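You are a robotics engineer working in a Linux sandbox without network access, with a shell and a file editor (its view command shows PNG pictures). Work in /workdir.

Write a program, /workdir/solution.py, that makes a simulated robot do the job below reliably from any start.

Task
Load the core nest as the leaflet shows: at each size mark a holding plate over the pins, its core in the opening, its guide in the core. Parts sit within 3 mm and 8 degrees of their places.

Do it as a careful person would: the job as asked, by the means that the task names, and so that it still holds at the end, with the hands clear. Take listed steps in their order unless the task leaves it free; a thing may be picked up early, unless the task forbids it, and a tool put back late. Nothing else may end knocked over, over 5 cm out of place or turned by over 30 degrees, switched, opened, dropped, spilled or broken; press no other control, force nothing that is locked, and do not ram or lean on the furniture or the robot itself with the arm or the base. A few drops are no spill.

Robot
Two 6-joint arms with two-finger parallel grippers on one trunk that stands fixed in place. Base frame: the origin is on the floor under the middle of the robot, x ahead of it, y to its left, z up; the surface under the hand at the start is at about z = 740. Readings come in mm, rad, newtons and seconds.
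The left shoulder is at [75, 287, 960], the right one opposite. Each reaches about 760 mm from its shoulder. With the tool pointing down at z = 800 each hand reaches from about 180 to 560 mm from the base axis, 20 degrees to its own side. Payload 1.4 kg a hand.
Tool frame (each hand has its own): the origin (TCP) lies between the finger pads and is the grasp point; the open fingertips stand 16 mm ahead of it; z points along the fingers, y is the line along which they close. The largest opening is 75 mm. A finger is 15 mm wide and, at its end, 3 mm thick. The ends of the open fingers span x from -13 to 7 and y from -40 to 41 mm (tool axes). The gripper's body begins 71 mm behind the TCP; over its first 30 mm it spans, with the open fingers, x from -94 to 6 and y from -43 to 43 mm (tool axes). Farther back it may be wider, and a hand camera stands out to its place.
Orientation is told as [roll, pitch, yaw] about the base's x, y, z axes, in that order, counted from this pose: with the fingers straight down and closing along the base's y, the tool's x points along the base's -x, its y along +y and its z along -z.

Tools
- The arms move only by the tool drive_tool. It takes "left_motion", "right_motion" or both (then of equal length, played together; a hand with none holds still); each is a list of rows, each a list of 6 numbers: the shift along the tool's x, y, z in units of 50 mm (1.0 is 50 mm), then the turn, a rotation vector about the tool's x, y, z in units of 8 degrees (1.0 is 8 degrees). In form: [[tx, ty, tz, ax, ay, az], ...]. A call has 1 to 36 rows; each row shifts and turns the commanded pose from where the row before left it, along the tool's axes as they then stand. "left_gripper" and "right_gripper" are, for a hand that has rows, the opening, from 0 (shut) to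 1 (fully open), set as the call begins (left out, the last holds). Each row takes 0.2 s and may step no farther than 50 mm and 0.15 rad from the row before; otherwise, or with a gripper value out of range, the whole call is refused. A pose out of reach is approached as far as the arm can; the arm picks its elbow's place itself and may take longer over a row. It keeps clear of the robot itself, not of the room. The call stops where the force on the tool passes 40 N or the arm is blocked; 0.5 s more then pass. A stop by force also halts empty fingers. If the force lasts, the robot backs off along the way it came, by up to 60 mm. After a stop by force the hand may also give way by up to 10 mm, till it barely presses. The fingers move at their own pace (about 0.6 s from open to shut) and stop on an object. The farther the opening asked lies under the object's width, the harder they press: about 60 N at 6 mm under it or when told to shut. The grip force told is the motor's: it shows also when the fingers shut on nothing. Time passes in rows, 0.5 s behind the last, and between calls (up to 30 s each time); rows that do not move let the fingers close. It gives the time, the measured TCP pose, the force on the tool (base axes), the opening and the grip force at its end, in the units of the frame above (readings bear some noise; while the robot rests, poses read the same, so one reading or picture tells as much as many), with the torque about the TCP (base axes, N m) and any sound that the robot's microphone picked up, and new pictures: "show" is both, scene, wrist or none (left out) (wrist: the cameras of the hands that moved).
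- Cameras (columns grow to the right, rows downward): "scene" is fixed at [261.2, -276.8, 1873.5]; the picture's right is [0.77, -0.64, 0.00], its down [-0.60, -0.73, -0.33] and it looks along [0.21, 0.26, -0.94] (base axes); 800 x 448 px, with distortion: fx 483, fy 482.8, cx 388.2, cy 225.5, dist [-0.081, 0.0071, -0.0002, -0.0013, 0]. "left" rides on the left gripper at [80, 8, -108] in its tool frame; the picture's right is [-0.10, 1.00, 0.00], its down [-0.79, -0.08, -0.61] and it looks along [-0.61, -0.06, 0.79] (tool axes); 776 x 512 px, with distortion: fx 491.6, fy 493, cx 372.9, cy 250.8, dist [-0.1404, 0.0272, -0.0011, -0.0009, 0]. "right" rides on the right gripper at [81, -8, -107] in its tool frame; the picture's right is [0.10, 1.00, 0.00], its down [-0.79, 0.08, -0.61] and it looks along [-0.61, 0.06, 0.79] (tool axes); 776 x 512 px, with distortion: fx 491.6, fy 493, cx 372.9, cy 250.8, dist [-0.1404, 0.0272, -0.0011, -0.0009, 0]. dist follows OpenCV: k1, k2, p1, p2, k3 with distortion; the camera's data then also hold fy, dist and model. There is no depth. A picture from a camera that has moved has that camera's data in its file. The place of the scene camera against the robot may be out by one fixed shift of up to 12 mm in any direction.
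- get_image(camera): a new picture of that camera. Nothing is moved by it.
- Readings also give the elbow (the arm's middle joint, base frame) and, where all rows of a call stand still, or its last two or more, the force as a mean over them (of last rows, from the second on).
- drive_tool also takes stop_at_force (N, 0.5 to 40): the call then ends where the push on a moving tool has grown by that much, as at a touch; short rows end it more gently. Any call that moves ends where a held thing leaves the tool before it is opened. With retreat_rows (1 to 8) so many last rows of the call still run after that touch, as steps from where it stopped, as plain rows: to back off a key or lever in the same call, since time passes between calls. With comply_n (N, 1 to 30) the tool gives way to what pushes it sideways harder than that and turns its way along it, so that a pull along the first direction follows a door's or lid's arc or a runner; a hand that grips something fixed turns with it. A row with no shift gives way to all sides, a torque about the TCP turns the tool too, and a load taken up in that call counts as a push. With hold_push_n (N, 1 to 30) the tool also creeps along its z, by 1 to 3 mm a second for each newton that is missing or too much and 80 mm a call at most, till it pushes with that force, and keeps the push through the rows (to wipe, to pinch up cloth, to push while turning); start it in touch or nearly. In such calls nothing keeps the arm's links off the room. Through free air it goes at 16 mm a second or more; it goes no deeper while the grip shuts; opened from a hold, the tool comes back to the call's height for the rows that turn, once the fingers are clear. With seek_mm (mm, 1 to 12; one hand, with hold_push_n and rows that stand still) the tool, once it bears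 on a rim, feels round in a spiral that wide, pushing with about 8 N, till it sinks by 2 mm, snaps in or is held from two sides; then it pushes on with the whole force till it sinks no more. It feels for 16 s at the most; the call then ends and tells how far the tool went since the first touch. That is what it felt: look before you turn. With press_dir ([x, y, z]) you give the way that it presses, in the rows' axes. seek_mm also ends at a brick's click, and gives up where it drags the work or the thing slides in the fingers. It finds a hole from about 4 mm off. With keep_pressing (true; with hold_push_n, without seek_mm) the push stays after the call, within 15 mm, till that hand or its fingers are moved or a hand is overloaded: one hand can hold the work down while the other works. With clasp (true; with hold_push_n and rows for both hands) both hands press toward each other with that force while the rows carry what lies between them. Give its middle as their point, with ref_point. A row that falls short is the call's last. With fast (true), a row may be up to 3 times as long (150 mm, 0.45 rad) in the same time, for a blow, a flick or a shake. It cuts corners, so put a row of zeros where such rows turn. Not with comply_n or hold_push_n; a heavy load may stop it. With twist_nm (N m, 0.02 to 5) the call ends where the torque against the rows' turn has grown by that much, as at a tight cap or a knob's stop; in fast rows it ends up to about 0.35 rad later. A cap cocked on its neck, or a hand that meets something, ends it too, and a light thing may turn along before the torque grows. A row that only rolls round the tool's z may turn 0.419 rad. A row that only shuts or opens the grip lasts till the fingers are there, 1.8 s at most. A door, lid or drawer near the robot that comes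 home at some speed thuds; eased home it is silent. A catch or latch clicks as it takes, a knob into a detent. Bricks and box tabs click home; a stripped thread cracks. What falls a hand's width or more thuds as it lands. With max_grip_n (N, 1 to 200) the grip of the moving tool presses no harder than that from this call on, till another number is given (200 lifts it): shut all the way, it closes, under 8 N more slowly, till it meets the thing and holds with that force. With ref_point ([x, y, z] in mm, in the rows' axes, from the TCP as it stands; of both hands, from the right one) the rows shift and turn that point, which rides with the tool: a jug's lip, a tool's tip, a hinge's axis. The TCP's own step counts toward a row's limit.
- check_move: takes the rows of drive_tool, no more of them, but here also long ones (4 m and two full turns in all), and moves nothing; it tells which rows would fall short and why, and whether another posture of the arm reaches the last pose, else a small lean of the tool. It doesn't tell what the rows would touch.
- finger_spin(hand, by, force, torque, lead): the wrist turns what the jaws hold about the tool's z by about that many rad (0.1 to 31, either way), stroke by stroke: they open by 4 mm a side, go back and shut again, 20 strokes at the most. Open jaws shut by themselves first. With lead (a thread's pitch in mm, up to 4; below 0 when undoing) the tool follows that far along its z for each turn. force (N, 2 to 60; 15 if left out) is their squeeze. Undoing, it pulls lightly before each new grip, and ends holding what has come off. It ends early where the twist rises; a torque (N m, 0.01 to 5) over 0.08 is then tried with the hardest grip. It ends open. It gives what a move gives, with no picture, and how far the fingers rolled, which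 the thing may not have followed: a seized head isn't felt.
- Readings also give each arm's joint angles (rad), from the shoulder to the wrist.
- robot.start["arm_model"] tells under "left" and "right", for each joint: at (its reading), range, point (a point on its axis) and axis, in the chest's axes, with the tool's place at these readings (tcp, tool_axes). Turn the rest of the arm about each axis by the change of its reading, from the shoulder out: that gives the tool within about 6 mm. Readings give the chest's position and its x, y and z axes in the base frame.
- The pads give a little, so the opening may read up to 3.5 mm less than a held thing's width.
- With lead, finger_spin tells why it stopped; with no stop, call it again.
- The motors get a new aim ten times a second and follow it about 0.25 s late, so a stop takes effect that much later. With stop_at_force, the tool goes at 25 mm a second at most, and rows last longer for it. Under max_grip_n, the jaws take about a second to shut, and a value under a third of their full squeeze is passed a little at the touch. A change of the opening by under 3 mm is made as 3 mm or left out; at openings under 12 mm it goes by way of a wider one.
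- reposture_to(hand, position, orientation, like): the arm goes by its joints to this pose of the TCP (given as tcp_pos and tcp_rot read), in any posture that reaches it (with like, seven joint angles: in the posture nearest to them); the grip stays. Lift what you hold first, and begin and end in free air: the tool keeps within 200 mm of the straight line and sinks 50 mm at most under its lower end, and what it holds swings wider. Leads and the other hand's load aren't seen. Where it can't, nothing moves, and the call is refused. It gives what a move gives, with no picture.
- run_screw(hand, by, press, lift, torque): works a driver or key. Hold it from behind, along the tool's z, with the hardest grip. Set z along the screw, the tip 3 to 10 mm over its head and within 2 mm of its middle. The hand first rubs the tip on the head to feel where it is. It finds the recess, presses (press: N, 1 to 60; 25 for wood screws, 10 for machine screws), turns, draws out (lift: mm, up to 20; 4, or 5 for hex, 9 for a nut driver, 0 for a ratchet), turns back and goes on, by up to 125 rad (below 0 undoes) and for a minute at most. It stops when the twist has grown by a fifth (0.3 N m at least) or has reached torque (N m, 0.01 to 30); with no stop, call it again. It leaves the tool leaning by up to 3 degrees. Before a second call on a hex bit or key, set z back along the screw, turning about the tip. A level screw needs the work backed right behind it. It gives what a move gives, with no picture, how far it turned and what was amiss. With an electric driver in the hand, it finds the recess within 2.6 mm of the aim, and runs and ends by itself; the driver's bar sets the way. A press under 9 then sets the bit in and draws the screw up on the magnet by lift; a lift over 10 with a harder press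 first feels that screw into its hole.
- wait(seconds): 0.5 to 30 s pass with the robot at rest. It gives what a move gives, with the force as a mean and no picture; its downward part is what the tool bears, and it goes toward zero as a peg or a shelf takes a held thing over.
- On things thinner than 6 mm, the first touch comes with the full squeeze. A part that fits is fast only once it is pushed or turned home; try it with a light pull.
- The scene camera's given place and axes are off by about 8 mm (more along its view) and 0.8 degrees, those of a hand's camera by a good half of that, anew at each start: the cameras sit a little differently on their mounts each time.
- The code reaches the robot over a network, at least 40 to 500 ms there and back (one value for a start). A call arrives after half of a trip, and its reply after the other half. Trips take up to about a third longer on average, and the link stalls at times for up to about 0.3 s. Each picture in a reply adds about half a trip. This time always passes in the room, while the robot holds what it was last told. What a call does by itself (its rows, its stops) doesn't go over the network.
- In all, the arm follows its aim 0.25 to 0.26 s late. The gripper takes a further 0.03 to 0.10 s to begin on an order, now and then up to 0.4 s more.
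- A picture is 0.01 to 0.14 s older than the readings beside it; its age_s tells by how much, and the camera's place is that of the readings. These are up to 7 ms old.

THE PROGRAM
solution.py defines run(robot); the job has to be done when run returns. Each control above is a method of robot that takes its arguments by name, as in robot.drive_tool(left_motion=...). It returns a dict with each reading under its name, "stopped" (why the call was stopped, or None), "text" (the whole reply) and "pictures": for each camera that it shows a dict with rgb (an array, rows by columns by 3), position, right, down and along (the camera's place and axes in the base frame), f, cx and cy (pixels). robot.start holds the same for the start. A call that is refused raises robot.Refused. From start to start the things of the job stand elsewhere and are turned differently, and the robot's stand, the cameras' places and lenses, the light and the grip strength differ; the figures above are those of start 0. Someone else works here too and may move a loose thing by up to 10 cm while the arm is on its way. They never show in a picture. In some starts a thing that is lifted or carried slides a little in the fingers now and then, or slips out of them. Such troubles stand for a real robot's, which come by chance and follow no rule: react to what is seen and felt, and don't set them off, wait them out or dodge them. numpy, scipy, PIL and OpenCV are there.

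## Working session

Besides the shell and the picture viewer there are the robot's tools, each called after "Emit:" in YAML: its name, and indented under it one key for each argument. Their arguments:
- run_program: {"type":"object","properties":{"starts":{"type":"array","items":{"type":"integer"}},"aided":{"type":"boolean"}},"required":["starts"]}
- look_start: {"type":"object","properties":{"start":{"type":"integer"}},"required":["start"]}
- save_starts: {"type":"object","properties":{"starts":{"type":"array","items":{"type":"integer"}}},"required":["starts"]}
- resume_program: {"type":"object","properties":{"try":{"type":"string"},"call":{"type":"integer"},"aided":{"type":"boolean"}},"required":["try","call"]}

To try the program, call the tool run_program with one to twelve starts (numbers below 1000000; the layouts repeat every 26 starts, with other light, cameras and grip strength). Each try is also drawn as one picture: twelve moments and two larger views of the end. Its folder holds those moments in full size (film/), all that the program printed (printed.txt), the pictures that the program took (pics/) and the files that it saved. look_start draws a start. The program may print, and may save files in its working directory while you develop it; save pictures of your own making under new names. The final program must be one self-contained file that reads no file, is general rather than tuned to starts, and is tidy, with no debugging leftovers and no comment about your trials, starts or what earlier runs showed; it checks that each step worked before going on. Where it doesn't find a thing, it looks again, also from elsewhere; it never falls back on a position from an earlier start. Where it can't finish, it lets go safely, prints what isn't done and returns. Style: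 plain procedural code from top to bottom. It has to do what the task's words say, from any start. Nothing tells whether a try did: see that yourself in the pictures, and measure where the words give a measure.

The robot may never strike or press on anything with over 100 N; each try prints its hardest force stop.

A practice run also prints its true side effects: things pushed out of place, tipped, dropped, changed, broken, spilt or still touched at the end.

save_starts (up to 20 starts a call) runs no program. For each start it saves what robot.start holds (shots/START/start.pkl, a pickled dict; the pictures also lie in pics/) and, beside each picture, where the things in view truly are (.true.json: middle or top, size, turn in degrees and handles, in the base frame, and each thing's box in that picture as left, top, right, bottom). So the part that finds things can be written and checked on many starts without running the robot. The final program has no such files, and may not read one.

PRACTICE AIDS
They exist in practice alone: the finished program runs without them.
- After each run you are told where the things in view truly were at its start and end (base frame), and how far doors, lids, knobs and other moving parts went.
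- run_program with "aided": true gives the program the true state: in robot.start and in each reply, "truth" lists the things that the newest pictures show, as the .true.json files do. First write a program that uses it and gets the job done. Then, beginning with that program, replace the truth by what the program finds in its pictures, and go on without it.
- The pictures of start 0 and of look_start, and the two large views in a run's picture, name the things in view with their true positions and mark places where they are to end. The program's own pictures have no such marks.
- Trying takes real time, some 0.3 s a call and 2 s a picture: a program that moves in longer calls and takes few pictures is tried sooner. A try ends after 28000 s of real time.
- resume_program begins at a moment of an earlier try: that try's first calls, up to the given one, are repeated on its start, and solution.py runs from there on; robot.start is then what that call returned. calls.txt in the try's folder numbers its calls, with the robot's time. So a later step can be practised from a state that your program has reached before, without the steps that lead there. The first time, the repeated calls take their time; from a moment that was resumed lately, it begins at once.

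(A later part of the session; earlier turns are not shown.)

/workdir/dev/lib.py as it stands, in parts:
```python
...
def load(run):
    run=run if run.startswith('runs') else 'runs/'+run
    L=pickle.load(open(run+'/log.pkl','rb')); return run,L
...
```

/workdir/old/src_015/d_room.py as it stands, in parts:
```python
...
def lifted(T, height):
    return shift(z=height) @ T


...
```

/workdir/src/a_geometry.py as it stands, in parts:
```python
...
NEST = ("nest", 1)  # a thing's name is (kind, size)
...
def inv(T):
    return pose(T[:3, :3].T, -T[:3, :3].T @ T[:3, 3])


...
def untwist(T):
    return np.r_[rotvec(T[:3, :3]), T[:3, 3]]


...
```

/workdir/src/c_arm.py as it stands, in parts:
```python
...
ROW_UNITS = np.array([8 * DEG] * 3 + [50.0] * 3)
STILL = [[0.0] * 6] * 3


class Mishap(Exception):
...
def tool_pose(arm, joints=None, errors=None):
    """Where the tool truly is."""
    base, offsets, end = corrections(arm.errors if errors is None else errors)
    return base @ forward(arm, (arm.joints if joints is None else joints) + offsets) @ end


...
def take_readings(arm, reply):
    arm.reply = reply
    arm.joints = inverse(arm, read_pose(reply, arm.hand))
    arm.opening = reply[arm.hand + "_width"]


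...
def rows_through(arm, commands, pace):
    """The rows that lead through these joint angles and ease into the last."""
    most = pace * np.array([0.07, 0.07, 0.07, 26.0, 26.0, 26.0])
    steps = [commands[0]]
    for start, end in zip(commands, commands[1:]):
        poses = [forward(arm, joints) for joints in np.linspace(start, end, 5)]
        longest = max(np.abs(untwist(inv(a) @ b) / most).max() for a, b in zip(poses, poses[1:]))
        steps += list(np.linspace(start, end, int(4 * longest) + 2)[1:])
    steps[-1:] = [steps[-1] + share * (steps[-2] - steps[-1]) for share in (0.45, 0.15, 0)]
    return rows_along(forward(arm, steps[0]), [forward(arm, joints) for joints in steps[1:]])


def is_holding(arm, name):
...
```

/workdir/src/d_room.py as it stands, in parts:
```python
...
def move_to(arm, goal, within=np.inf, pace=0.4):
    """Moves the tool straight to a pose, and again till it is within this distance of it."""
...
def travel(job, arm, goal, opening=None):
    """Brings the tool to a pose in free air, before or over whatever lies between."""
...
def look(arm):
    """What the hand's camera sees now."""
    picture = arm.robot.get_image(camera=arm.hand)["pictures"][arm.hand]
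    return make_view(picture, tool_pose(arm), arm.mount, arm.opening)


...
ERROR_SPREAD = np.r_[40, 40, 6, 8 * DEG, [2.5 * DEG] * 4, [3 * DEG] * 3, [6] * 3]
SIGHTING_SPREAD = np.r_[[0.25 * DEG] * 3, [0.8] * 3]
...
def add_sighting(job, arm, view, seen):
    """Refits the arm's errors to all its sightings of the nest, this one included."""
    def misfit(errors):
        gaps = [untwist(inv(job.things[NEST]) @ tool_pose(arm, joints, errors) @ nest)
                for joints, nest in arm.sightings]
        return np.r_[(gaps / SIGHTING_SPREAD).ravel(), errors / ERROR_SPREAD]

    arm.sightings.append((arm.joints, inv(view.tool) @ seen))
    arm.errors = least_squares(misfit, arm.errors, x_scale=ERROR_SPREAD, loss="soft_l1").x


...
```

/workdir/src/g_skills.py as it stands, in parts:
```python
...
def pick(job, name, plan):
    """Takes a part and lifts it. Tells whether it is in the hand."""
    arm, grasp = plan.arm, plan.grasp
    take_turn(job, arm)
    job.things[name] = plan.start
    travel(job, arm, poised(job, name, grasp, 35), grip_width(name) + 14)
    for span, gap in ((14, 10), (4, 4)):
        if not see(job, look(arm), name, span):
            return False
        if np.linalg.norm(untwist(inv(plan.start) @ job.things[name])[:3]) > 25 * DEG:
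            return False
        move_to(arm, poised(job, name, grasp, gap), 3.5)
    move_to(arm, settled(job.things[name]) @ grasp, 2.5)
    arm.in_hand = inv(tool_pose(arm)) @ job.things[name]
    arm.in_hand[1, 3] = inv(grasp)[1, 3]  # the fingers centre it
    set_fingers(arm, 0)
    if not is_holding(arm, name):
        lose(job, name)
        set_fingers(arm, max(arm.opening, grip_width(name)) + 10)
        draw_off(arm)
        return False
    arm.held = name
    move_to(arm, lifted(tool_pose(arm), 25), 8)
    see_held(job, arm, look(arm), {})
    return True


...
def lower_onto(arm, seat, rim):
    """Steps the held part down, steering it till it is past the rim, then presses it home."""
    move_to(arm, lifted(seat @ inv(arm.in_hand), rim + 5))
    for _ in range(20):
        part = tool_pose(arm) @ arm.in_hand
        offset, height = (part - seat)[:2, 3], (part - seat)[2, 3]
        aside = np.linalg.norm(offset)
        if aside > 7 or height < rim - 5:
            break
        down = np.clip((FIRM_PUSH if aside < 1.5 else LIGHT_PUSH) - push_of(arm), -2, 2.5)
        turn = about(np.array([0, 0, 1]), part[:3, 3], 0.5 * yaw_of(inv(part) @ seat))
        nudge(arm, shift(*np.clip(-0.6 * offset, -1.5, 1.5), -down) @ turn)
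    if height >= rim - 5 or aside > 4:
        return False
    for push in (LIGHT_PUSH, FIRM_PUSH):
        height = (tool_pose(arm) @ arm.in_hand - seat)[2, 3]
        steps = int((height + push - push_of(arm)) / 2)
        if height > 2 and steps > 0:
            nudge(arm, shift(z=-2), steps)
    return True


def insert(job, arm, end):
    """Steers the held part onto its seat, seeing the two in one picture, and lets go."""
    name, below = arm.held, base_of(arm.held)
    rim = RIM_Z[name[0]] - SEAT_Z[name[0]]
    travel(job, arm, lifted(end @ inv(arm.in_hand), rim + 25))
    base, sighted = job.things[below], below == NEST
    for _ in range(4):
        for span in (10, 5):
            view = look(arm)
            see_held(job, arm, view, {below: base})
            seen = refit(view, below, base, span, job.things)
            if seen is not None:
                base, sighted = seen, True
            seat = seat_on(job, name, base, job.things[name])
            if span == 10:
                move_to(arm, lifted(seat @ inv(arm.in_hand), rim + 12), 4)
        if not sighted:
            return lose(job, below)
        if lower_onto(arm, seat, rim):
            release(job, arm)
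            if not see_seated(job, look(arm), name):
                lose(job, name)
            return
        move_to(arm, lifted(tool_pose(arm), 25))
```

```bash
cd /workdir && cat tmp/c1.py; cat dev/lib.py; cat > tmp/n1.py <<'E'
import sys,pickle,numpy as np
from scipy.spatial.transform import Rotation
np.set_printoptions(precision=1,suppress=True,linewidth=220)
L=pickle.load(open('/workdir/runs/%s/log.pkl'%sys.argv[1],'rb')); a,b=int(sys.argv[2]),int(sys.argv[3])
N={l[1]:l for l in L if l[0]=='nudge'}
prev=None
for l in L:
    if l[0]=='call' and a<=l[1]<=b and l[2]=='drive_tool':
        h='left' if 'left_motion' in l[3] else 'right'
        r=l[4]; q=np.array(r[h+'_joint angles'])[[0,1,3,4,5,6]]
        rows=np.array(l[3][h+'_motion'])
        print(l[1],len(rows),'cmd',rows[:,:3].sum(0)*50,'dq',(q-prev)*1000 if prev is not None else '', 'F',np.array(r[h+'_wrist_force']), N[l[1]][2] if l[1] in N else '', N[l[1]][3] if l[1] in N else '')
        prev=q
E
python3 tmp/n1.py 023_start73 172 197; python3 tmp/n1.py 023_start73 62 73;  python3 tmp/n1.py 023_start63 64 88
```

```text
exec(open('/workdir/dev/lib.py').read())
run,L=load(sys.argv[1]); a,b=map(int,sys.argv[2:4])
for l in L:
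    if l[0]=='call' and a<=l[1]<=b and l[2]!='get_image':
        r=l[4]; h='right' if 'right_motion' in l[3] or l[3].get('hand')=='right' else 'left'
        print(l[1],l[2],len(l[3].get(h+'_motion',[])),'t%.0f'%r['time'],r[h+'_tcp_pos'],r[h+'_tcp_rot'],r[h+'_joint angles'],r[h+'_wrist_force'],r['stopped'])
import pickle,glob,sys,time,json,os
exec(''.join(open(f).read() for f in sorted(glob.glob('/workdir/src/*.py'))))
np.set_printoptions(precision=1, suppress=True, linewidth=200)
def load(run):
    run=run if run.startswith('runs') else 'runs/'+run
    L=pickle.load(open(run+'/log.pkl','rb')); return run,L
def get_view(run,L,vid=None,call=None):
    for l in L:
        if l[0]=='view' and (l[1]==vid or l[2]==call): rec=l
    _,i,c,hand,pic,tool,mount,op=rec
    pic=dict(pic); shots=[l[1] for l in L if l[0]=='call' and (l[2]=='get_image' or l[3].get('show'))]
    files=[f for f in sorted(glob.glob(run+'/pics/*.png'),key=lambda f:int(os.path.basename(f).split('_')[0])) if '/000_' not in f]
    pic['rgb']=cv2.imread(files[shots.index(c)] if c else f'{run}/pics/000_{hand}.png')[...,::-1].copy()
    v=make_view(pic,tool,mount,op); v.id=i; v.call=c; v.hand=hand; return v
def draw(view,fits,scale=2,box=None,gain=None):
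    im=view.picture['rgb'][...,::-1].astype(np.float32); im=np.clip(im*(gain or 170/np.percentile(im,85)),0,255).astype(np.uint8)
    im=cv2.resize(im,None,fx=scale,fy=scale,interpolation=cv2.INTER_CUBIC)
    for name,T,things,foot in fits:
        e=visible_edges(view,name,T,things)
        if not len(e): continue
        px,n,off,found=measure_edges(view,T,e,3)
        for p,o,f in zip(px,off,found):
            col=(0,255,0) if f and abs(o)<.7 else (0,200,255) if f else (0,0,255)
            cv2.circle(im,tuple(np.round((p+.5)*scale*16-8).astype(int)),int(16*1.2),col,-1,cv2.LINE_AA,4)
    if box: im=im[box[1]*scale:box[3]*scale,box[0]*scale:box[2]*scale]
    im=im.copy(); cv2.putText(im,'call %d'%view.call,(5,15),0,0.5,(0,255,255),1)
    return im
def last_fits(L,vid,minq=0):
    F={}
    for l in L:
        if l[0]=='fit' and l[1]==vid and l[8]>=minq: F[l[2]]=(l[2],l[7],l[4],True)
    return list(F.values())
def tile(ims,cols,out):
    h=max(i.shape[0] for i in ims); w=max(i.shape[1] for i in ims)
    ims=[cv2.copyMakeBorder(i,0,h-i.shape[0],0,w-i.shape[1],0) for i in ims]
    while len(ims)%cols: ims.append(np.zeros_like(ims[0]))
    cv2.imwrite(out,np.vstack([np.hstack(ims[k:k+cols]) for k in range(0,len(ims),cols)]))
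173 31 cmd [-35.2 201.7 -41.9] dq  F [-5.7  1.9 -2.1]  
175 5 cmd [-0.7  2.1  0.5] dq [ -7.   0.  47. -57. -14.   5.] F [ 4.6 -1.9 -2.9]  
177 4 cmd [-0.5 -0.6  4.2] dq [  2. -10.  33. -23.   2. -12.] F [-5.9  2.6 -3.8]  
178 1 cmd [-0.2  0.2  2.5] dq [  2.   0.   5. -11.   2.   0.] F [ 4.5 -1.5 -1.3] [ 0.7 -1.4 14.8] [ 0.4 -0.3 -0.2]
179 1 cmd [ 0.9 -0.4  2.5] dq [ 0.  0.  4. -5.  0.  0.] F [ 3.8 -2.5 -1.6] [ 0.5 -1.  13.3] [ 0.4 -0.3 -0.2]
180 1 cmd [ 0.7 -0.4  2.5] dq [  0.   0.  19. -14.   0.   0.] F [ 4.8 -2.5 -2.4] [-1.4 -0.3  8.9] [ 0.1 -0.2 -0.2]
181 1 cmd [0.2 0.8 2.5] dq [-2.  0. -2.  2.  0.  3.] F [-7.7  4.6 -2.5] [-0.9 -0.2  9.5] [ 0.3 -0.1  0.1]
182 1 cmd [0.1 0.5 2.5] dq [ 0.  0. -7.  0.  0.  0.] F [-4.9  1.9 -3.2] [ 0.9 -1.3 10.9] [ 0.5 -0.4  0.1]
183 1 cmd [ 0.9 -0.5  2.5] dq [ -2.   0.   5. -16.  -2.  -2.] F [ 7.3 -3.2 -1.4] [ 3.8 -1.8  9.7] [ 1.1 -0.7 -0. ]
184 1 cmd [ 1.1 -1.6  2.5] dq [  0. -14.  25. -21.   2.   0.] F [ 7.5 -4.1  1.2] [ 3.8 -1.6  9.4] [ 1.6 -0.9  0.1]
185 1 cmd [ 1.1 -1.6  2.5] dq [  2.  -9.  19. -15.   0.   0.] F [ 3.3 -2.   1.6] [ 3.4 -1.9  8.9] [ 1.8 -1.1  0.1]
186 1 cmd [ 1.2 -1.6  2.4] dq [ -2.  -7.  14. -13.   0.   0.] F [ 3.7 -2.7  2.3] [ 3.5 -1.5  8.6] [ 2.2 -1.1  0.1]
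187 1 cmd [ 1.  -1.6  2.4] dq [  0. -14.  28. -22.   2.   0.] F [ 4.1 -2.8  2.2] [ 3.5 -1.1  8.5] [ 2.7 -1.4  0. ]
188 1 cmd [ 0.8 -1.6  2.4] dq [  0.  -7.  15. -13.   0.  -1.] F [ 4.  -3.4  3.7] [ 3.5 -1.   8.2] [ 2.8 -1.4 -0.1]
189 1 cmd [ 0.7 -1.5  0.4] dq [  2. -12.  21. -17.   0.   1.] F [ 6.3 -5.1  3.1] [ 3.  -1.4  8.2] [ 3.2 -1.7 -0. ]
190 1 cmd [ 0.9 -1.5 -0.2] dq [  0.  -9.  18. -16.   1.   0.] F [ 4.7 -2.7  3.1] [ 3.  -1.1  8. ] [ 3.6 -1.9 -0. ]
191 1 cmd [ 0.7 -1.5 -0.1] dq [  0.  -7.  14. -10.   0.   0.] F [ 4.6 -3.2  2.7] [ 2.7 -1.3  7.9] [ 3.9 -1.9 -0.1]
192 1 cmd [ 0.8 -1.5  0. ] dq [ 0. -5. 10. -9.  0.  0.] F [ 3.3 -2.3  2. ] [ 2.7 -1.   7.8] [ 4.  -2.  -0.1]
193 1 cmd [ 0.6 -1.5 -0.1] dq [  0. -11.  20. -16.   2.   0.] F [ 3.6 -3.5  3. ] [ 2.3 -0.8  7.8] [ 4.3 -2.1 -0.1]
194 1 cmd [ 0.4 -1.4 -0.1] dq [ 0. -3.  8. -3.  2.  0.] F [ 5.7 -3.4  2.1] [1.5 0.1 7.7] [ 4.4 -2.  -0.1]
195 1 cmd [-0.1 -0.9  0.1] dq [ 2. -2.  2. -2.  0.  0.] F [ 4.2 -2.8  1.6] [ 1.2 -0.   7.4] [ 4.4 -2.  -0.2]
196 1 cmd [ 0.1 -0.9  2.5] dq [ 0. -3. 10. -9.  2.  0.] F [ 3.4 -2.1  3.9] [ 1.1 -0.3  7.2] [ 4.7 -2.  -0.2]
197 1 cmd [ 0.3 -0.9  2.4] dq [  2.  -9.  18. -17.   3.   2.] F [ 3.7 -2.8  4.1] [ 1.4 -0.1  6.7] [ 5.1 -2.1 -0.1]
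62 16 cmd [-174.6    9.6  -17.7] dq  F [-3.8  2.4 -4.8]  
64 5 cmd [-3.   2.5 -4. ] dq [   7.  -43.  109. -114.   16.    5.] F [ 3.4 -0.7 -4.7]  
66 5 cmd [ 2.9 -4.2 12.9] dq [  5.  12. -11.  14.  14.  13.] F [-4.8  3.  -5.2]  
67 1 cmd [0.1 0.  2.5] dq [ 0.  2.  0. -3.  0.  0.] F [ 2.4 -0.1 -4.2] [ 0.1 -0.5 18.5] [-0.   0.3  0. ]
68 1 cmd [ 0.3 -0.1  2.5] dq [  0.   1.   0. -13.   0.   0.] F [ 0.8 -0.7 -3.4] [ 2.9 -2.1 18.1] [ 0.6 -0.1  0.1]
69 1 cmd [ 1.3 -1.6  2.4] dq [  0.   0.  21. -14.   0.   0.] F [-0.2 -0.4 -5.3] [ 0.4 -0.5 13.2] [0.3 0.  0.1]
70 1 cmd [ 0.4 -0.4  2.5] dq [ 0.  0.  2. -3.  0.  0.] F [ 1.2  0.1 -3.2] [ 0.4 -0.3 12.5] [ 0.3 -0.   0.2]
71 1 cmd [ 0.2 -0.4  2.5] dq [-2.  2.  7. -7.  0.  0.] F [ 0.9 -0.1 -4.1] [ 0.1  0.5 10.5] [0.3 0.2 0.2]
72 1 cmd [-0.2 -0.1  2.5] dq [ 0.  4.  5. -7.  0.  0.] F [-0.5  0.6 -3.8] [-0.1  0.7  8.2] [0.3 0.2 0.2]
73 8 cmd [-0.1 -0.8 16. ] dq [  2.  12.  14. -30.   2.   0.] F [-1.4  1.3 -0.6] [ 0.1  0.2 -1. ] [0.4 0.2 0.2]
64 16 cmd [-172.4   20.6   20.2] dq  F [-4.8  4.  -5.5]  
66 5 cmd [ 0.2 -2.7 16.6] dq [ 12.  11.  42. -56.   5.   7.] F [-5.9  4.  -4.8]  
68 5 cmd [ 0.6  3.1 -6.3] dq [ -7.   0.  30. -18. -16. -14.] F [-4.7  2.5 -6.4]  
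69 1 cmd [1.  0.  2.4] dq [ 0.  0.  0. -5.  2.  0.] F [ 1.6 -1.4 -6.4] [ 0.8 -1.5 18.7] [ 0.1 -0.4 -0.3]
70 1 cmd [ 1.3 -0.5  2.2] dq [ 0.  0.  3. -5.  0.  0.] F [ 3.4 -4.1 -4.7] [ 1.4 -1.6 17.9] [ 0.2 -0.4 -0.3]
71 1 cmd [ 1.4 -0.9  2.2] dq [  0. -18.  33. -28.   0.   4.] F [ 5.2 -5.4 -4. ] [ 1.7 -1.4 18.4] [ 0.7 -0.8 -0.1]
72 1 cmd [ 1.4 -1.1  2.2] dq [  0.  -7.  16. -14.   0.   0.] F [ 4.3 -3.5 -3.3] [ 1.5 -1.3 18.2] [ 1.  -1.  -0.1]
73 1 cmd [ 1.3 -1.   2.2] dq [  0.  -8.  19. -16.   0.   0.] F [ 4.  -3.  -1.8] [ 1.3 -1.1 17.3] [ 1.3 -1.2 -0.2]
74 1 cmd [ 1.1 -0.9  2.2] dq [  0.  -9.  18. -16.   0.   0.] F [ 5.2 -3.8 -1.4] [ 1.2 -1.2 17.2] [ 1.5 -1.4 -0.1]
75 1 cmd [ 1.2 -0.8  2.2] dq [ 0.  2.  0. -1.  0.  0.] F [ 3.6 -3.3 -0.9] [ 1.4 -1.4 16.9] [ 1.5 -1.4 -0.1]
76 1 cmd [ 1.4 -0.9  2.2] dq [  0.  -7.  14. -13.   0.   0.] F [ 3.3 -3.2 -0.3] [ 1.3 -1.3 16.8] [ 1.8 -1.6 -0.1]
77 1 cmd [ 1.3 -0.9  2.1] dq [  0.  -7.  12. -10.   2.   0.] F [ 3.6 -4.1  0. ] [ 1.3 -1.4 16.6] [ 2.  -1.7 -0.1]
78 1 cmd [ 0.8 -0.8  0.1] dq [  0.  -6.  14. -12.   0.   0.] F [ 2.4 -2.9 -0.2] [ 1.4 -1.2 16.6] [ 2.2 -1.9 -0.1]
79 1 cmd [ 0.7 -0.9 -0.1] dq [ 0. -5. 10. -9.  0.  0.] F [ 3.7 -3.1  0.3] [ 1.3 -1.2 16.6] [ 2.4 -2.  -0.1]
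80 1 cmd [ 0.7 -0.9 -0.1] dq [  0.  -5.  12. -10.  -2.   2.] F [-1.7 -0.5 -1.5] [ 1.1 -1.1 16.3] [ 2.5 -2.2 -0.1]
81 1 cmd [ 0.7 -0.7  0.1] dq [ 0. -2.  2. -2.  0. -2.] F [ 3.2 -3.7 -0.3] [ 1.2 -1.1 16.6] [ 2.6 -2.2 -0.1]
82 1 cmd [ 0.5 -0.7 -0.5] dq [ 0. -5.  9. -7.  0.  0.] F [ 3.3 -4.  -0.7] [ 1.1 -1.2 16.6] [ 2.7 -2.3 -0.1]
83 1 cmd [ 0.7 -0.7 -0.1] dq [  0.  -7.  12. -12.   2.   3.] F [ 7.1 -5.1 -0.6] [ 1.3 -1.  16.8] [ 3.  -2.4  0. ]
84 1 cmd [ 0.5 -0.8 -0.3] dq [ 0. -2.  9. -7. -2.  0.] F [ 3.7 -3.7 -0.9] [ 1.2 -0.9 16.7] [ 3.1 -2.5  0.1]
85 1 cmd [ 1.1 -0.9  2.2] dq [  0.  -7.  14. -14.   2.   0.] F [ 3.8 -3.8  0.1] [ 0.9 -1.  16.6] [ 3.4 -2.8  0. ]
86 1 cmd [ 1.2 -0.7  2.2] dq [0. 0. 0. 0. 0. 0.] F [ 4.5 -3.9  2.1] [ 0.9 -1.  16.3] [ 3.4 -2.8  0. ]
87 1 cmd [ 1.2 -0.7  2.2] dq [  0.  -5.  12. -13.   0.   0.] F [ 3.7 -3.5  3. ] [ 0.6 -0.9 16.1] [ 3.6 -2.9  0.1]
88 1 cmd [ 1.2 -0.5  2.2] dq [  0.  -9.  16. -13.   0.   0.] F [ 3.8 -4.8  2. ] [ 0.5 -1.  16.2] [ 3.9 -3.2  0. ]
```

```bash
cd /workdir && cat runs/02[0-3]_*/notes.txt | grep -E " lowered " | awk '{print $4}' | sort -n | uniq -c | tr '\n' ';'; echo; cat runs/02[0-3]_*/notes.txt | grep -c "NOT LOWERED";  cat runs/02[0-3]_*/notes.txt | grep -A1 -E " lowered (1[1-9]|2[0-9]) " | grep path | cut -c1-330; echo; grep -A1 -h "NOT LOWERED" runs/02[0-2]_*/notes.txt | cut -c1-330
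```

```text
      1 3;     21 4;     70 5;     62 6;     29 7;     12 8;      9 9;      6 10;      1 11;      1 12;      1 13;      1 16;      2 18;      1 19;      1 20;
21
[99 198s]      path 0.0,0.3,-1 -0.1,0.5,-1 -0.2,0.3,-1 -0.2,0.3,-1 -0.1,0.3,-2 -0.5,0.4,-2 -0.3,0.3,-2 -0.6,-0.0,-2 -0.5,0.1,-2 -0.5,0.1,-3 -0.6,0.1,-3 -0.6,0.1,-3 -1.4,0.2,-15
[198 372s]      path -0.3,0.4,3 -1.1,-0.3,1 -0.6,-0.1,1 1.9,0.9,1 2.2,1.5,-1 2.3,1.4,-1 2.2,1.4,-1 2.2,1.6,-1 2.1,1.6,-1 2.0,1.7,-1 2.1,1.5,-2 2.2,1.3,-2 2.2,1.2,-2 2.1,1.3,-2 2.0,1.2,-2 1.9,1.2,-2 2.1,1.0,-2 -2.0,0.4,-7 -1.6,-0.0,-10
[402 670s]      path 3.6,0.6,3 3.8,0.9,-0 3.9,0.9,-0 3.8,1.0,-1 3.8,0.6,-1 3.6,0.6,-1 3.6,0.5,-1 3.5,0.6,-1 3.5,0.5,-1 2.9,0.5,-1 2.9,0.4,-2 2.7,0.4,-2 2.0,0.5,-1 1.3,0.5,-1 -3.0,-0.2,-6 -2.7,-0.4,-9
[78 162s]      path 3.4,-2.1,4 2.9,-1.8,1 3.3,-1.2,0 2.9,-1.4,-0 3.0,-1.5,0 3.1,-0.9,0 3.3,-0.3,-0 3.1,-1.0,0 3.0,-0.9,-0 2.8,-0.9,-0 2.8,-0.6,-0 2.2,-1.1,-0 2.0,-0.5,-0 1.9,-0.8,-0 -2.4,1.0,-3 -1.9,1.3,-4 -1.7,1.4,-4 -2.0,1.3,-7 -0.5,1.9,-12 -0.7,0.9,-13
[115 218s]      path 1.0,-0.7,3 0.0,0.2,0 0.6,-0.3,-0 0.9,0.0,-1 0.6,-0.2,-1 0.8,-0.2,-1 0.7,-0.3,-2 0.9,-0.1,-2 -0.3,0.6,-3 -0.5,0.2,-3 -0.4,0.3,-3 -0.5,-0.1,-4 -0.5,-0.1,-4 -0.4,0.1,-4 -0.5,0.1,-5 -0.5,0.1,-5 -0.5,-0.1,-5 -0.3,-0.1,-6
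[69 141s]      path 0.7,-1.0,4 1.5,-1.2,3 1.3,-1.4,3 1.5,-0.6,3 -0.7,2.0,-2 -0.1,2.0,-3 -0.5,1.3,-3 -0.8,1.2,-4 -0.9,0.7,-8 -0.6,1.0,-11 -0.2,2.2,-12
[82 192s]      path 0.7,-0.0,4 0.7,-1.6,3 -0.3,-1.1,1 -0.5,-0.3,0 0.1,1.3,-1 -0.4,0.8,-3 -0.1,1.1,-3 -0.7,0.6,-4 -0.8,0.4,-4 -0.7,0.5,-5 -0.6,0.3,-9 -0.4,0.4,-14
[114 218s]      path 2.5,-2.0,3 2.1,-2.0,1 2.3,-1.9,1 2.3,-1.7,1 2.0,-1.7,2 1.9,-1.6,2 2.0,-1.3,2 2.1,-1.2,2 2.0,-1.2,2 1.9,-1.2,2 1.4,-1.8,3 1.9,-1.4,2 -1.5,0.7,-4 -1.6,0.7,-5 -1.6,0.7,-5 -1.3,1.2,-7 -0.9,1.1,-12 -1.0,0.7,-14

[193 402s] NOT LOWERED 20 q 0.73/117 q 0.62/99 base [-0.9 -1.1  2.3] end [ 1.4  0.5 18.5] F [1.8, 1.3, 2.9]
[193 402s]      path 0.5,0.3,9 0.5,0.5,9 0.4,0.4,9 0.4,0.7,8 0.3,0.5,8 0.4,0.5,8 0.5,0.4,8 0.6,0.5,8 0.8,0.4,8 0.9,0.5,8 0.8,0.8,8 1.1,0.5,8 1.0,0.8,8 1.1,0.8,8 1.3,0.8,8 1.3,0.6,8 1.3,0.8,8 1.4,0.7,9 1.5,0.5,9 1.4,0.5,9
[218 426s] NOT LOWERED 20 q 0.72/117 q 0.63/103 base [-1.9  0.1  1.4] end [ 1.   0.6 19.7] F [2.6, 0.9, 5.2]
[218 426s]      path 0.1,-0.9,9 0.1,-0.9,9 0.1,-0.8,9 0.0,-0.7,9 0.0,-0.7,9 0.4,-0.5,9 0.4,-0.5,9 0.6,-0.5,9 0.5,-0.3,9 0.6,-0.3,9 0.6,-0.2,9 0.7,-0.1,10 0.7,-0.1,10 0.8,-0.0,10 0.6,0.1,10 0.6,0.3,10 0.7,0.4,10 0.8,0.5,10 0.9,0.5,10 1.0,0.6,10
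[243 451s] NOT LOWERED 20 q 0.73/117 q 0.63/101 base [-1.1 -2.1  1.5] end [ 1.   0.6 18.7] F [2.5, 1.9, 5.4]
[243 451s]      path 0.5,1.2,9 0.4,1.1,9 0.6,1.3,9 0.6,1.3,9 0.7,1.2,9 0.6,1.2,9 0.7,1.2,9 0.8,1.1,9 0.7,1.0,9 0.7,0.9,8 0.8,1.0,8 0.9,0.8,8 0.9,0.8,8 0.9,0.8,8 1.0,0.8,8 1.0,0.8,8 0.9,0.8,9 1.0,0.7,9 1.0,0.7,9 1.0,0.6,9
[268 475s] NOT LOWERED 20 q 0.73/117 q 0.60/107 base [-1.8 -0.2  1.6] end [ 0.9  0.7 20.2] F [4.4, 0.5, 4.9]
[268 475s]      path 2.2,-0.5,10 2.1,-0.3,10 2.1,-0.2,10 2.0,0.1,10 2.0,0.2,10 2.0,0.1,10 1.9,0.2,10 1.9,0.3,10 1.9,0.2,10 1.8,0.3,10 1.8,0.3,10 1.5,0.8,10 1.5,0.8,10 1.4,0.7,10 1.4,0.8,10 1.2,0.8,10 1.2,0.5,10 1.2,0.5,10 1.0,0.6,10 0.9,0.7,10
--
[127 253s] NOT LOWERED 20 q 0.79/123 q 0.69/52 base [ 0.4 -0.9  1.9] end [-0.4 -0.2 18.1] F [2.2, 1.7, 4.6]
[127 253s]      path -0.1,1.6,12 0.2,1.0,11 0.2,1.3,10 1.0,0.2,9 0.7,1.1,5 1.4,-1.1,5 0.8,-0.1,5 0.7,0.0,5 1.1,-0.1,4 0.2,0.4,4 0.3,-0.6,4 -0.1,0.0,4 0.2,-0.6,4 0.2,-0.9,4 0.2,-1.0,4 -0.2,-0.5,3 -0.2,-0.5,3 -0.2,-0.5,3 -0.4,-0.2,3 -0.4,-0.2,3
--
[152 276s] NOT LOWERED 20 q 0.79/121 q 0.78/49 base [-0.4  1.9  4. ] end [ 0.4 -0.8 14.8] F [4.1, 0.6, 2.7]
[152 276s]      path -0.3,-1.1,10 4.0,1.5,9 5.3,0.5,4 4.5,-0.1,4 4.1,-0.3,2 3.6,-0.6,2 3.4,-0.6,2 3.1,-1.1,2 2.8,-1.1,1 2.7,-1.1,2 1.4,-1.0,2 1.1,-1.0,1 1.1,-0.9,1 1.0,-0.7,1 0.9,-0.5,1 0.8,-0.4,0 0.9,-0.5,-0 0.9,-0.6,-0 0.8,-0.7,-0 0.4,-0.8,-0
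--
[324 574s] NOT LOWERED 20 q 0.74/121 q 0.70/92 base [-1.   1.7  1.4] end [1.2 0.6 9. ] F [4.4, -0.1, 1.9]
[324 574s]      path 1.3,2.3,3 0.0,1.1,0 0.3,1.2,-0 0.2,1.2,-0 0.4,1.2,-0 0.7,1.0,-0 0.9,1.1,-1 1.0,1.1,-1 1.0,1.1,-1 1.2,1.1,-2 1.3,0.6,-2 1.5,0.9,-2 1.5,0.2,-2 1.6,0.5,-2 1.5,0.6,-2 1.5,0.6,-2 1.5,0.3,-2 1.5,0.3,-2 1.2,0.2,-1 1.2,0.6,-1
--
[157 281s] NOT LOWERED 20 q 0.72/118 q 0.89/36 base [-2.9  3.9 -1.1] end [ 2.   1.  17.6] F [6.1, 2.3, -1.6]
[157 281s]      path 1.1,-1.7,3 1.0,-1.7,3 1.0,-1.4,2 1.1,-1.1,2 1.0,-1.0,2 0.8,-0.9,2 0.9,-0.8,2 0.9,-0.7,2 0.9,-0.6,2 4.9,4.8,2 4.9,4.7,2 4.9,4.4,2 4.9,4.4,2 4.7,4.4,2 4.5,4.5,3 4.8,2.8,3 4.4,2.5,3 3.9,1.7,3 2.6,1.4,2 2.0,1.0,3
[182 303s] NOT LOWERED 20 q 0.73/118 q 0.86/36 base [-2.1  2.5 -1. ] end [ 1.2 -0.1 17.2] F [0.7, -0.1, 5.9]
[182 303s]      path 1.8,-0.4,3 1.7,0.0,3 1.8,-0.0,3 1.8,0.1,3 1.2,1.3,3 1.7,0.4,3 1.5,0.6,3 1.5,0.4,3 0.8,1.5,3 1.4,0.5,3 1.5,0.4,3 1.3,0.7,3 1.4,0.5,3 1.2,0.7,2 1.2,0.5,2 1.3,0.2,2 1.1,0.8,2 1.2,0.6,2 1.1,0.5,2 1.2,-0.1,2
--
[218 413s] NOT LOWERED 20 q 0.68/121 q 0.81/43 base [ 1.2 -0.7 -2.3] end [ 1.5  0.1 19.3] F [2.9, 0.3, 1.7]
[218 413s]      path 1.5,-0.2,4 3.7,0.0,4 3.9,0.1,4 3.9,0.3,4 3.9,0.1,4 3.6,0.3,4 3.5,0.7,4 3.5,0.1,4 3.5,0.1,4 3.5,-0.2,4 3.5,-0.1,4 3.4,0.2,4 3.3,0.3,4 3.3,0.1,4 3.2,0.4,4 3.2,0.0,4 3.1,-0.1,4 3.3,-0.6,4 2.9,-0.1,4 1.5,0.1,4
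[243 435s] NOT LOWERED 20 q 0.68/121 q 0.80/45 base [ 0.9  1.4 -2.9] end [ 4.5 -0.1 19.7] F [4.0, 0.8, 0.3]
[243 435s]      path 6.4,-0.5,6 6.7,-0.8,5 6.8,-0.5,4 6.8,-0.1,5 6.8,0.4,5 6.5,0.5,4 6.5,0.7,4 6.4,0.4,4 6.5,0.4,4 6.3,0.3,5 6.3,0.1,5 6.3,0.2,5 6.3,-0.2,5 6.1,0.3,5 5.8,0.8,5 5.9,1.1,5 5.8,0.2,5 5.7,0.0,5 5.2,-0.1,5 4.5,-0.1,5
[268 457s] NOT LOWERED 20 q 0.67/121 q 0.81/42 base [ 0.4  0.9 -3. ] end [ 0.3  0.5 13.2] F [-1.7, 0.2, 9.3]
[268 457s]      path 1.4,0.5,4 1.3,0.8,4 0.9,0.9,3 0.8,1.1,3 0.9,1.2,3 1.2,0.9,2 0.8,1.7,1 1.0,0.5,1 0.9,0.7,0 0.8,0.5,-0 0.6,0.7,-1 0.5,0.7,-1 0.5,0.7,-1 0.5,0.5,-2 0.4,0.2,-2 0.4,0.3,-2 0.4,0.4,-2 0.4,0.6,-2 0.3,0.5,-2 0.3,0.5,-2
--
[358 613s] NOT LOWERED 20 q 0.58/59 q 0.56/159 base [-1.1  0.8  3.6] end [ 0.5  0.4 24.1] F [0.3, -0.9, 2.7]
[358 613s]      path 2.8,-0.8,14 2.7,-0.7,14 2.6,-0.6,14 2.7,-0.4,14 2.2,0.1,14 2.1,0.3,14 2.0,0.3,14 2.1,0.5,14 2.0,0.5,14 1.9,0.4,14 1.7,0.4,15 1.6,0.4,15 1.1,0.1,15 0.9,0.2,14 0.8,0.3,14 0.7,0.4,14 0.7,0.4,14 0.7,0.4,14 0.7,0.3,14 0.5,0.4,14
```

```bash
cd /workdir && cp -r src old/src_023 && python3 - <<'E'
import re
def sub(path, a, b):
    s=open(path).read(); assert s.count(a)==1,(path,a,s.count(a)); open(path,'w').write(s.replace(a,b))
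sub('src/c_arm.py','''        longest = max(np.abs(untwist(inv(a) @ b) / most).max() for a, b in zip(poses, poses[1:]))
        steps += list(np.linspace(start, end, int(4 * longest) + 2)[1:])
    steps[-1:] = [steps[-1] + share * (steps[-2] - steps[-1]) for share in (0.45, 0.15, 0)]
''','''        longest = max(np.abs(untwist(inv(a) @ b) / most).max() for a, b in zip(poses, poses[1:]))
        count = max(4 * longest, np.abs(end - start).max() / (0.08 * pace))
        steps += list(np.linspace(start, end, int(count + 0.999) + 1)[1:])
    before, last = steps[max(len(steps) - 2, 0)], steps[-1]
    steps = steps[:max(len(steps) - 1, 1)] + [last + share * (before - last) for share in EASING]
''')
sub('src/c_arm.py','''STILL = [[0.0] * 6] * 3
''','''STILL = [[0.0] * 6] * 3
EASING = (0.45, 0.15, 0.0)  # how much of a move's last step is left after each of its last rows
''')
sub('src/d_room.py','''    """What the hand's camera sees now."""
''','''    """What the hand's camera sees once the arm has come to rest."""
    for _ in range(6):
        before = tool_pose(arm)
        take_readings(arm, arm.robot.wait(seconds=0.5))
        if np.linalg.norm((tool_pose(arm) - before)[:3, 3]) < 0.4:
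            break
''')
sub('src/d_room.py','''    """Refits the arm's errors to all its sightings of the nest, this one included."""
    def misfit(errors):
        gaps = [untwist(inv(job.things[NEST]) @ tool_pose(arm, joints, errors) @ nest)
                for joints, nest in arm.sightings]
        return np.r_[(gaps / SIGHTING_SPREAD).ravel(), errors / ERROR_SPREAD]

    arm.sightings.append((arm.joints, inv(view.tool) @ seen))
    arm.errors = least_squares(misfit, arm.errors, x_scale=ERROR_SPREAD, loss="soft_l1").x
''','''    """Refits the arm's errors to its sightings of the nest, and drops those that disagree."""
    def gaps(errors):
        return [untwist(inv(job.things[NEST]) @ tool_pose(arm, joints, errors) @ nest)
                for joints, nest in arm.sightings] / SIGHTING_SPREAD

    def misfit(errors):
        return np.r_[gaps(errors).ravel(), errors / ERROR_SPREAD]

    arm.sightings.append((arm.joints, inv(view.tool) @ seen))
    while True:
        arm.errors = least_squares(misfit, arm.errors, x_scale=ERROR_SPREAD, loss="soft_l1").x
        distances = np.linalg.norm(gaps(arm.errors), axis=1)
        if len(distances) < 5 or distances.max() < 8:
            return
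        del arm.sightings[distances.argmax()]
''')
sub('src/g_skills.py','for span, gap in ((14, 10), (4, 4)):','for span, gap in ((20, 10), (4, 4)):')
sub('src/g_skills.py','''    move_to(arm, lifted(seat @ inv(arm.in_hand), rim + 5))
    for _ in range(20):''','''    for _ in range(20):''')
sub('src/g_skills.py','''    travel(job, arm, lifted(end @ inv(arm.in_hand), rim + 25))
    base, sighted = job.things[below], below == NEST
    for _ in range(4):
        for span in (10, 5):
''','''    travel(job, arm, lifted(end @ inv(arm.in_hand), rim + 27))
    base, sighted = job.things[below], below == NEST
    for _ in range(5):
        for span, gap in ((16, 17), (5, 11)):
''')
sub('src/g_skills.py','''            if span == 10:
                move_to(arm, lifted(seat @ inv(arm.in_hand), rim + 12), 4)
''','''            move_to(arm, lifted(seat @ inv(arm.in_hand), rim + gap), 4)
''')
sub('src/g_skills.py','''        move_to(arm, lifted(tool_pose(arm), 25))
''','''        move_to(arm, lifted(tool_pose(arm), 28))
''')
E
cat > tmp/cal8.py <<'E'
exec(open('/workdir/dev/lib.py').read())
print(open('/workdir/tmp/cal7.py').read())
E
python3 tmp/cal8.py; ls tmp/*.py
```

```text
exec(open('/workdir/dev/lib.py').read())
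run,L=load(sys.argv[1]); calls={l[1]:l for l in L if l[0]=='call'}
V=[l[2] for l in L if l[0]=='view' and l[2]>10]
for k in range(0,len(V),5):
    vs=[get_view(run,L,call=c) for c in V[k:k+5]]; g=[v.rgb.mean(2)[:190].copy() for v in vs]
    d=[l for l in L if l[0]=='drive' and l[1]<V[k]][-1]
    print(V[k],'elbow %.2f>%.2f'%(d[3][2],d[5][2]),'miss',d[9],' | '.join('%s age %.2f cam %s'%(np.array(cv2.phaseCorrelate(a,g[-1])[0]).round(1),v.picture['age_s'],np.subtract(v.picture['position'],vs[-1].picture['position'])) for a,v in zip(g[:-1],vs)))

tmp/bias.py
tmp/body.py
tmp/body2.py
tmp/body3.py
tmp/body4.py
tmp/c1.py
tmp/c2.py
tmp/c3.py
tmp/cal1.py
tmp/cal2.py
tmp/cal3.py
tmp/cal4.py
tmp/cal5.py
tmp/cal6.py
tmp/cal7.py
tmp/cal8.py
tmp/ch.py
tmp/cov.py
tmp/cov2.py
tmp/f1.py
tmp/f2.py
tmp/f3.py
tmp/ff.py
tmp/fp.py
tmp/fq.py
tmp/fq2.py
tmp/fq3.py
tmp/fr.py
tmp/fs.py
tmp/fv.py
tmp/g1.py
tmp/g2.py
tmp/g3.py
tmp/g4.py
tmp/gfit.py
tmp/gfit2.py
tmp/h1.py
tmp/h2.py
tmp/h3.py
tmp/h4.py
tmp/ins.py
tmp/k1.py
tmp/k2.py
tmp/kp.py
tmp/lay.py
tmp/lay2.py
tmp/leaf.py
tmp/mont.py
tmp/n1.py
tmp/os.py
tmp/r1.py
tmp/reach.py
tmp/s1.py
tmp/s2.py
tmp/s3.py
tmp/sl.py
tmp/st2.py
tmp/steps.py
tmp/t1.py
tmp/t2.py
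tmp/t3.py
tmp/t4.py
tmp/t5.py
tmp/t6.py
tmp/t7.py
tmp/top.py
tmp/top2.py
tmp/tr.py
```

```bash
cd /workdir && awk 'length>100 {print FILENAME":"FNR": "length": "$0}' src/*.py; cat src/*.py > tmp/all.py; python3 - <<'E'
import ast,re
s=open('/workdir/tmp/all.py').read(); t=ast.parse(s)
names=[]
for n in t.body:
    if isinstance(n,(ast.FunctionDef,ast.ClassDef)): names.append(n.name)
    elif isinstance(n,ast.Assign):
        for x in ast.walk(n.targets[0]):
            if isinstance(x,ast.Name): names.append(x.id)
for n in names:
    if len(re.findall(r'\b%s\b'%n,s))<2: print('unused',n)
for f in t.body:
    if isinstance(f,ast.FunctionDef):
        used={x.id for x in ast.walk(f) if isinstance(x,ast.Name) and isinstance(x.ctx,ast.Load)}
        for a in f.args.args:
            if a.arg not in used: print('unused arg',f.name,a.arg)
        for x in ast.walk(f):
            if isinstance(x,ast.Name) and isinstance(x.ctx,ast.Store) and x.id not in used and x.id!='_': print('unused var',f.name,x.id)
print(len(s.split('\n')))
E
python3 -m pyflakes tmp/all.py 2>&1 | head
```

```text
src/a_geometry.py:182: 102:             edges.append(line((-186, side * 59.6, -0.3), (186, side * 59.6, -0.3), 40, (0, -side, 0)))
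src/a_geometry.py:184: 101:             edges.append(line((side * 186.3, -58, -0.3), (side * 186.3, 58, -0.3), 8, (-side, 0, 0)))
src/b_vision.py:167: 104:         field = np.where(edges[:, 9:] > 0, sample(direction_field(view, True, blur), pixels), field / 3)
src/e_find.py:141: 102:     poses = [shift(*place + tile) @ T for tile in level_shifts(80, 80) for T in fallen_poses(name[0])]
src/e_find.py:142: 101:     fits = [fit_thing(view, name, best_match(view, name, [T], level_shifts(4.5, 1.5), {}), {}, LOOSE)
src/e_find.py:144: 104:     fits = [fit_loose(view, name, fit.pose, job.things, LOOSE, 5) for fit in fits if fit.quality > 0.35]
src/e_find.py:153: 101:     """Looks at a part that was spotted from nearer and from aside. Forgets it if it is not there."""
src/e_find.py:158: 101:             fit = fit_loose(view, name, match_near(view, name, T, 12, job.things), job.things, LOOSE)
unused run
unused arg plate_edges eye
unused arg find_nest job
1563
python3.13: No module named pyflakes
```

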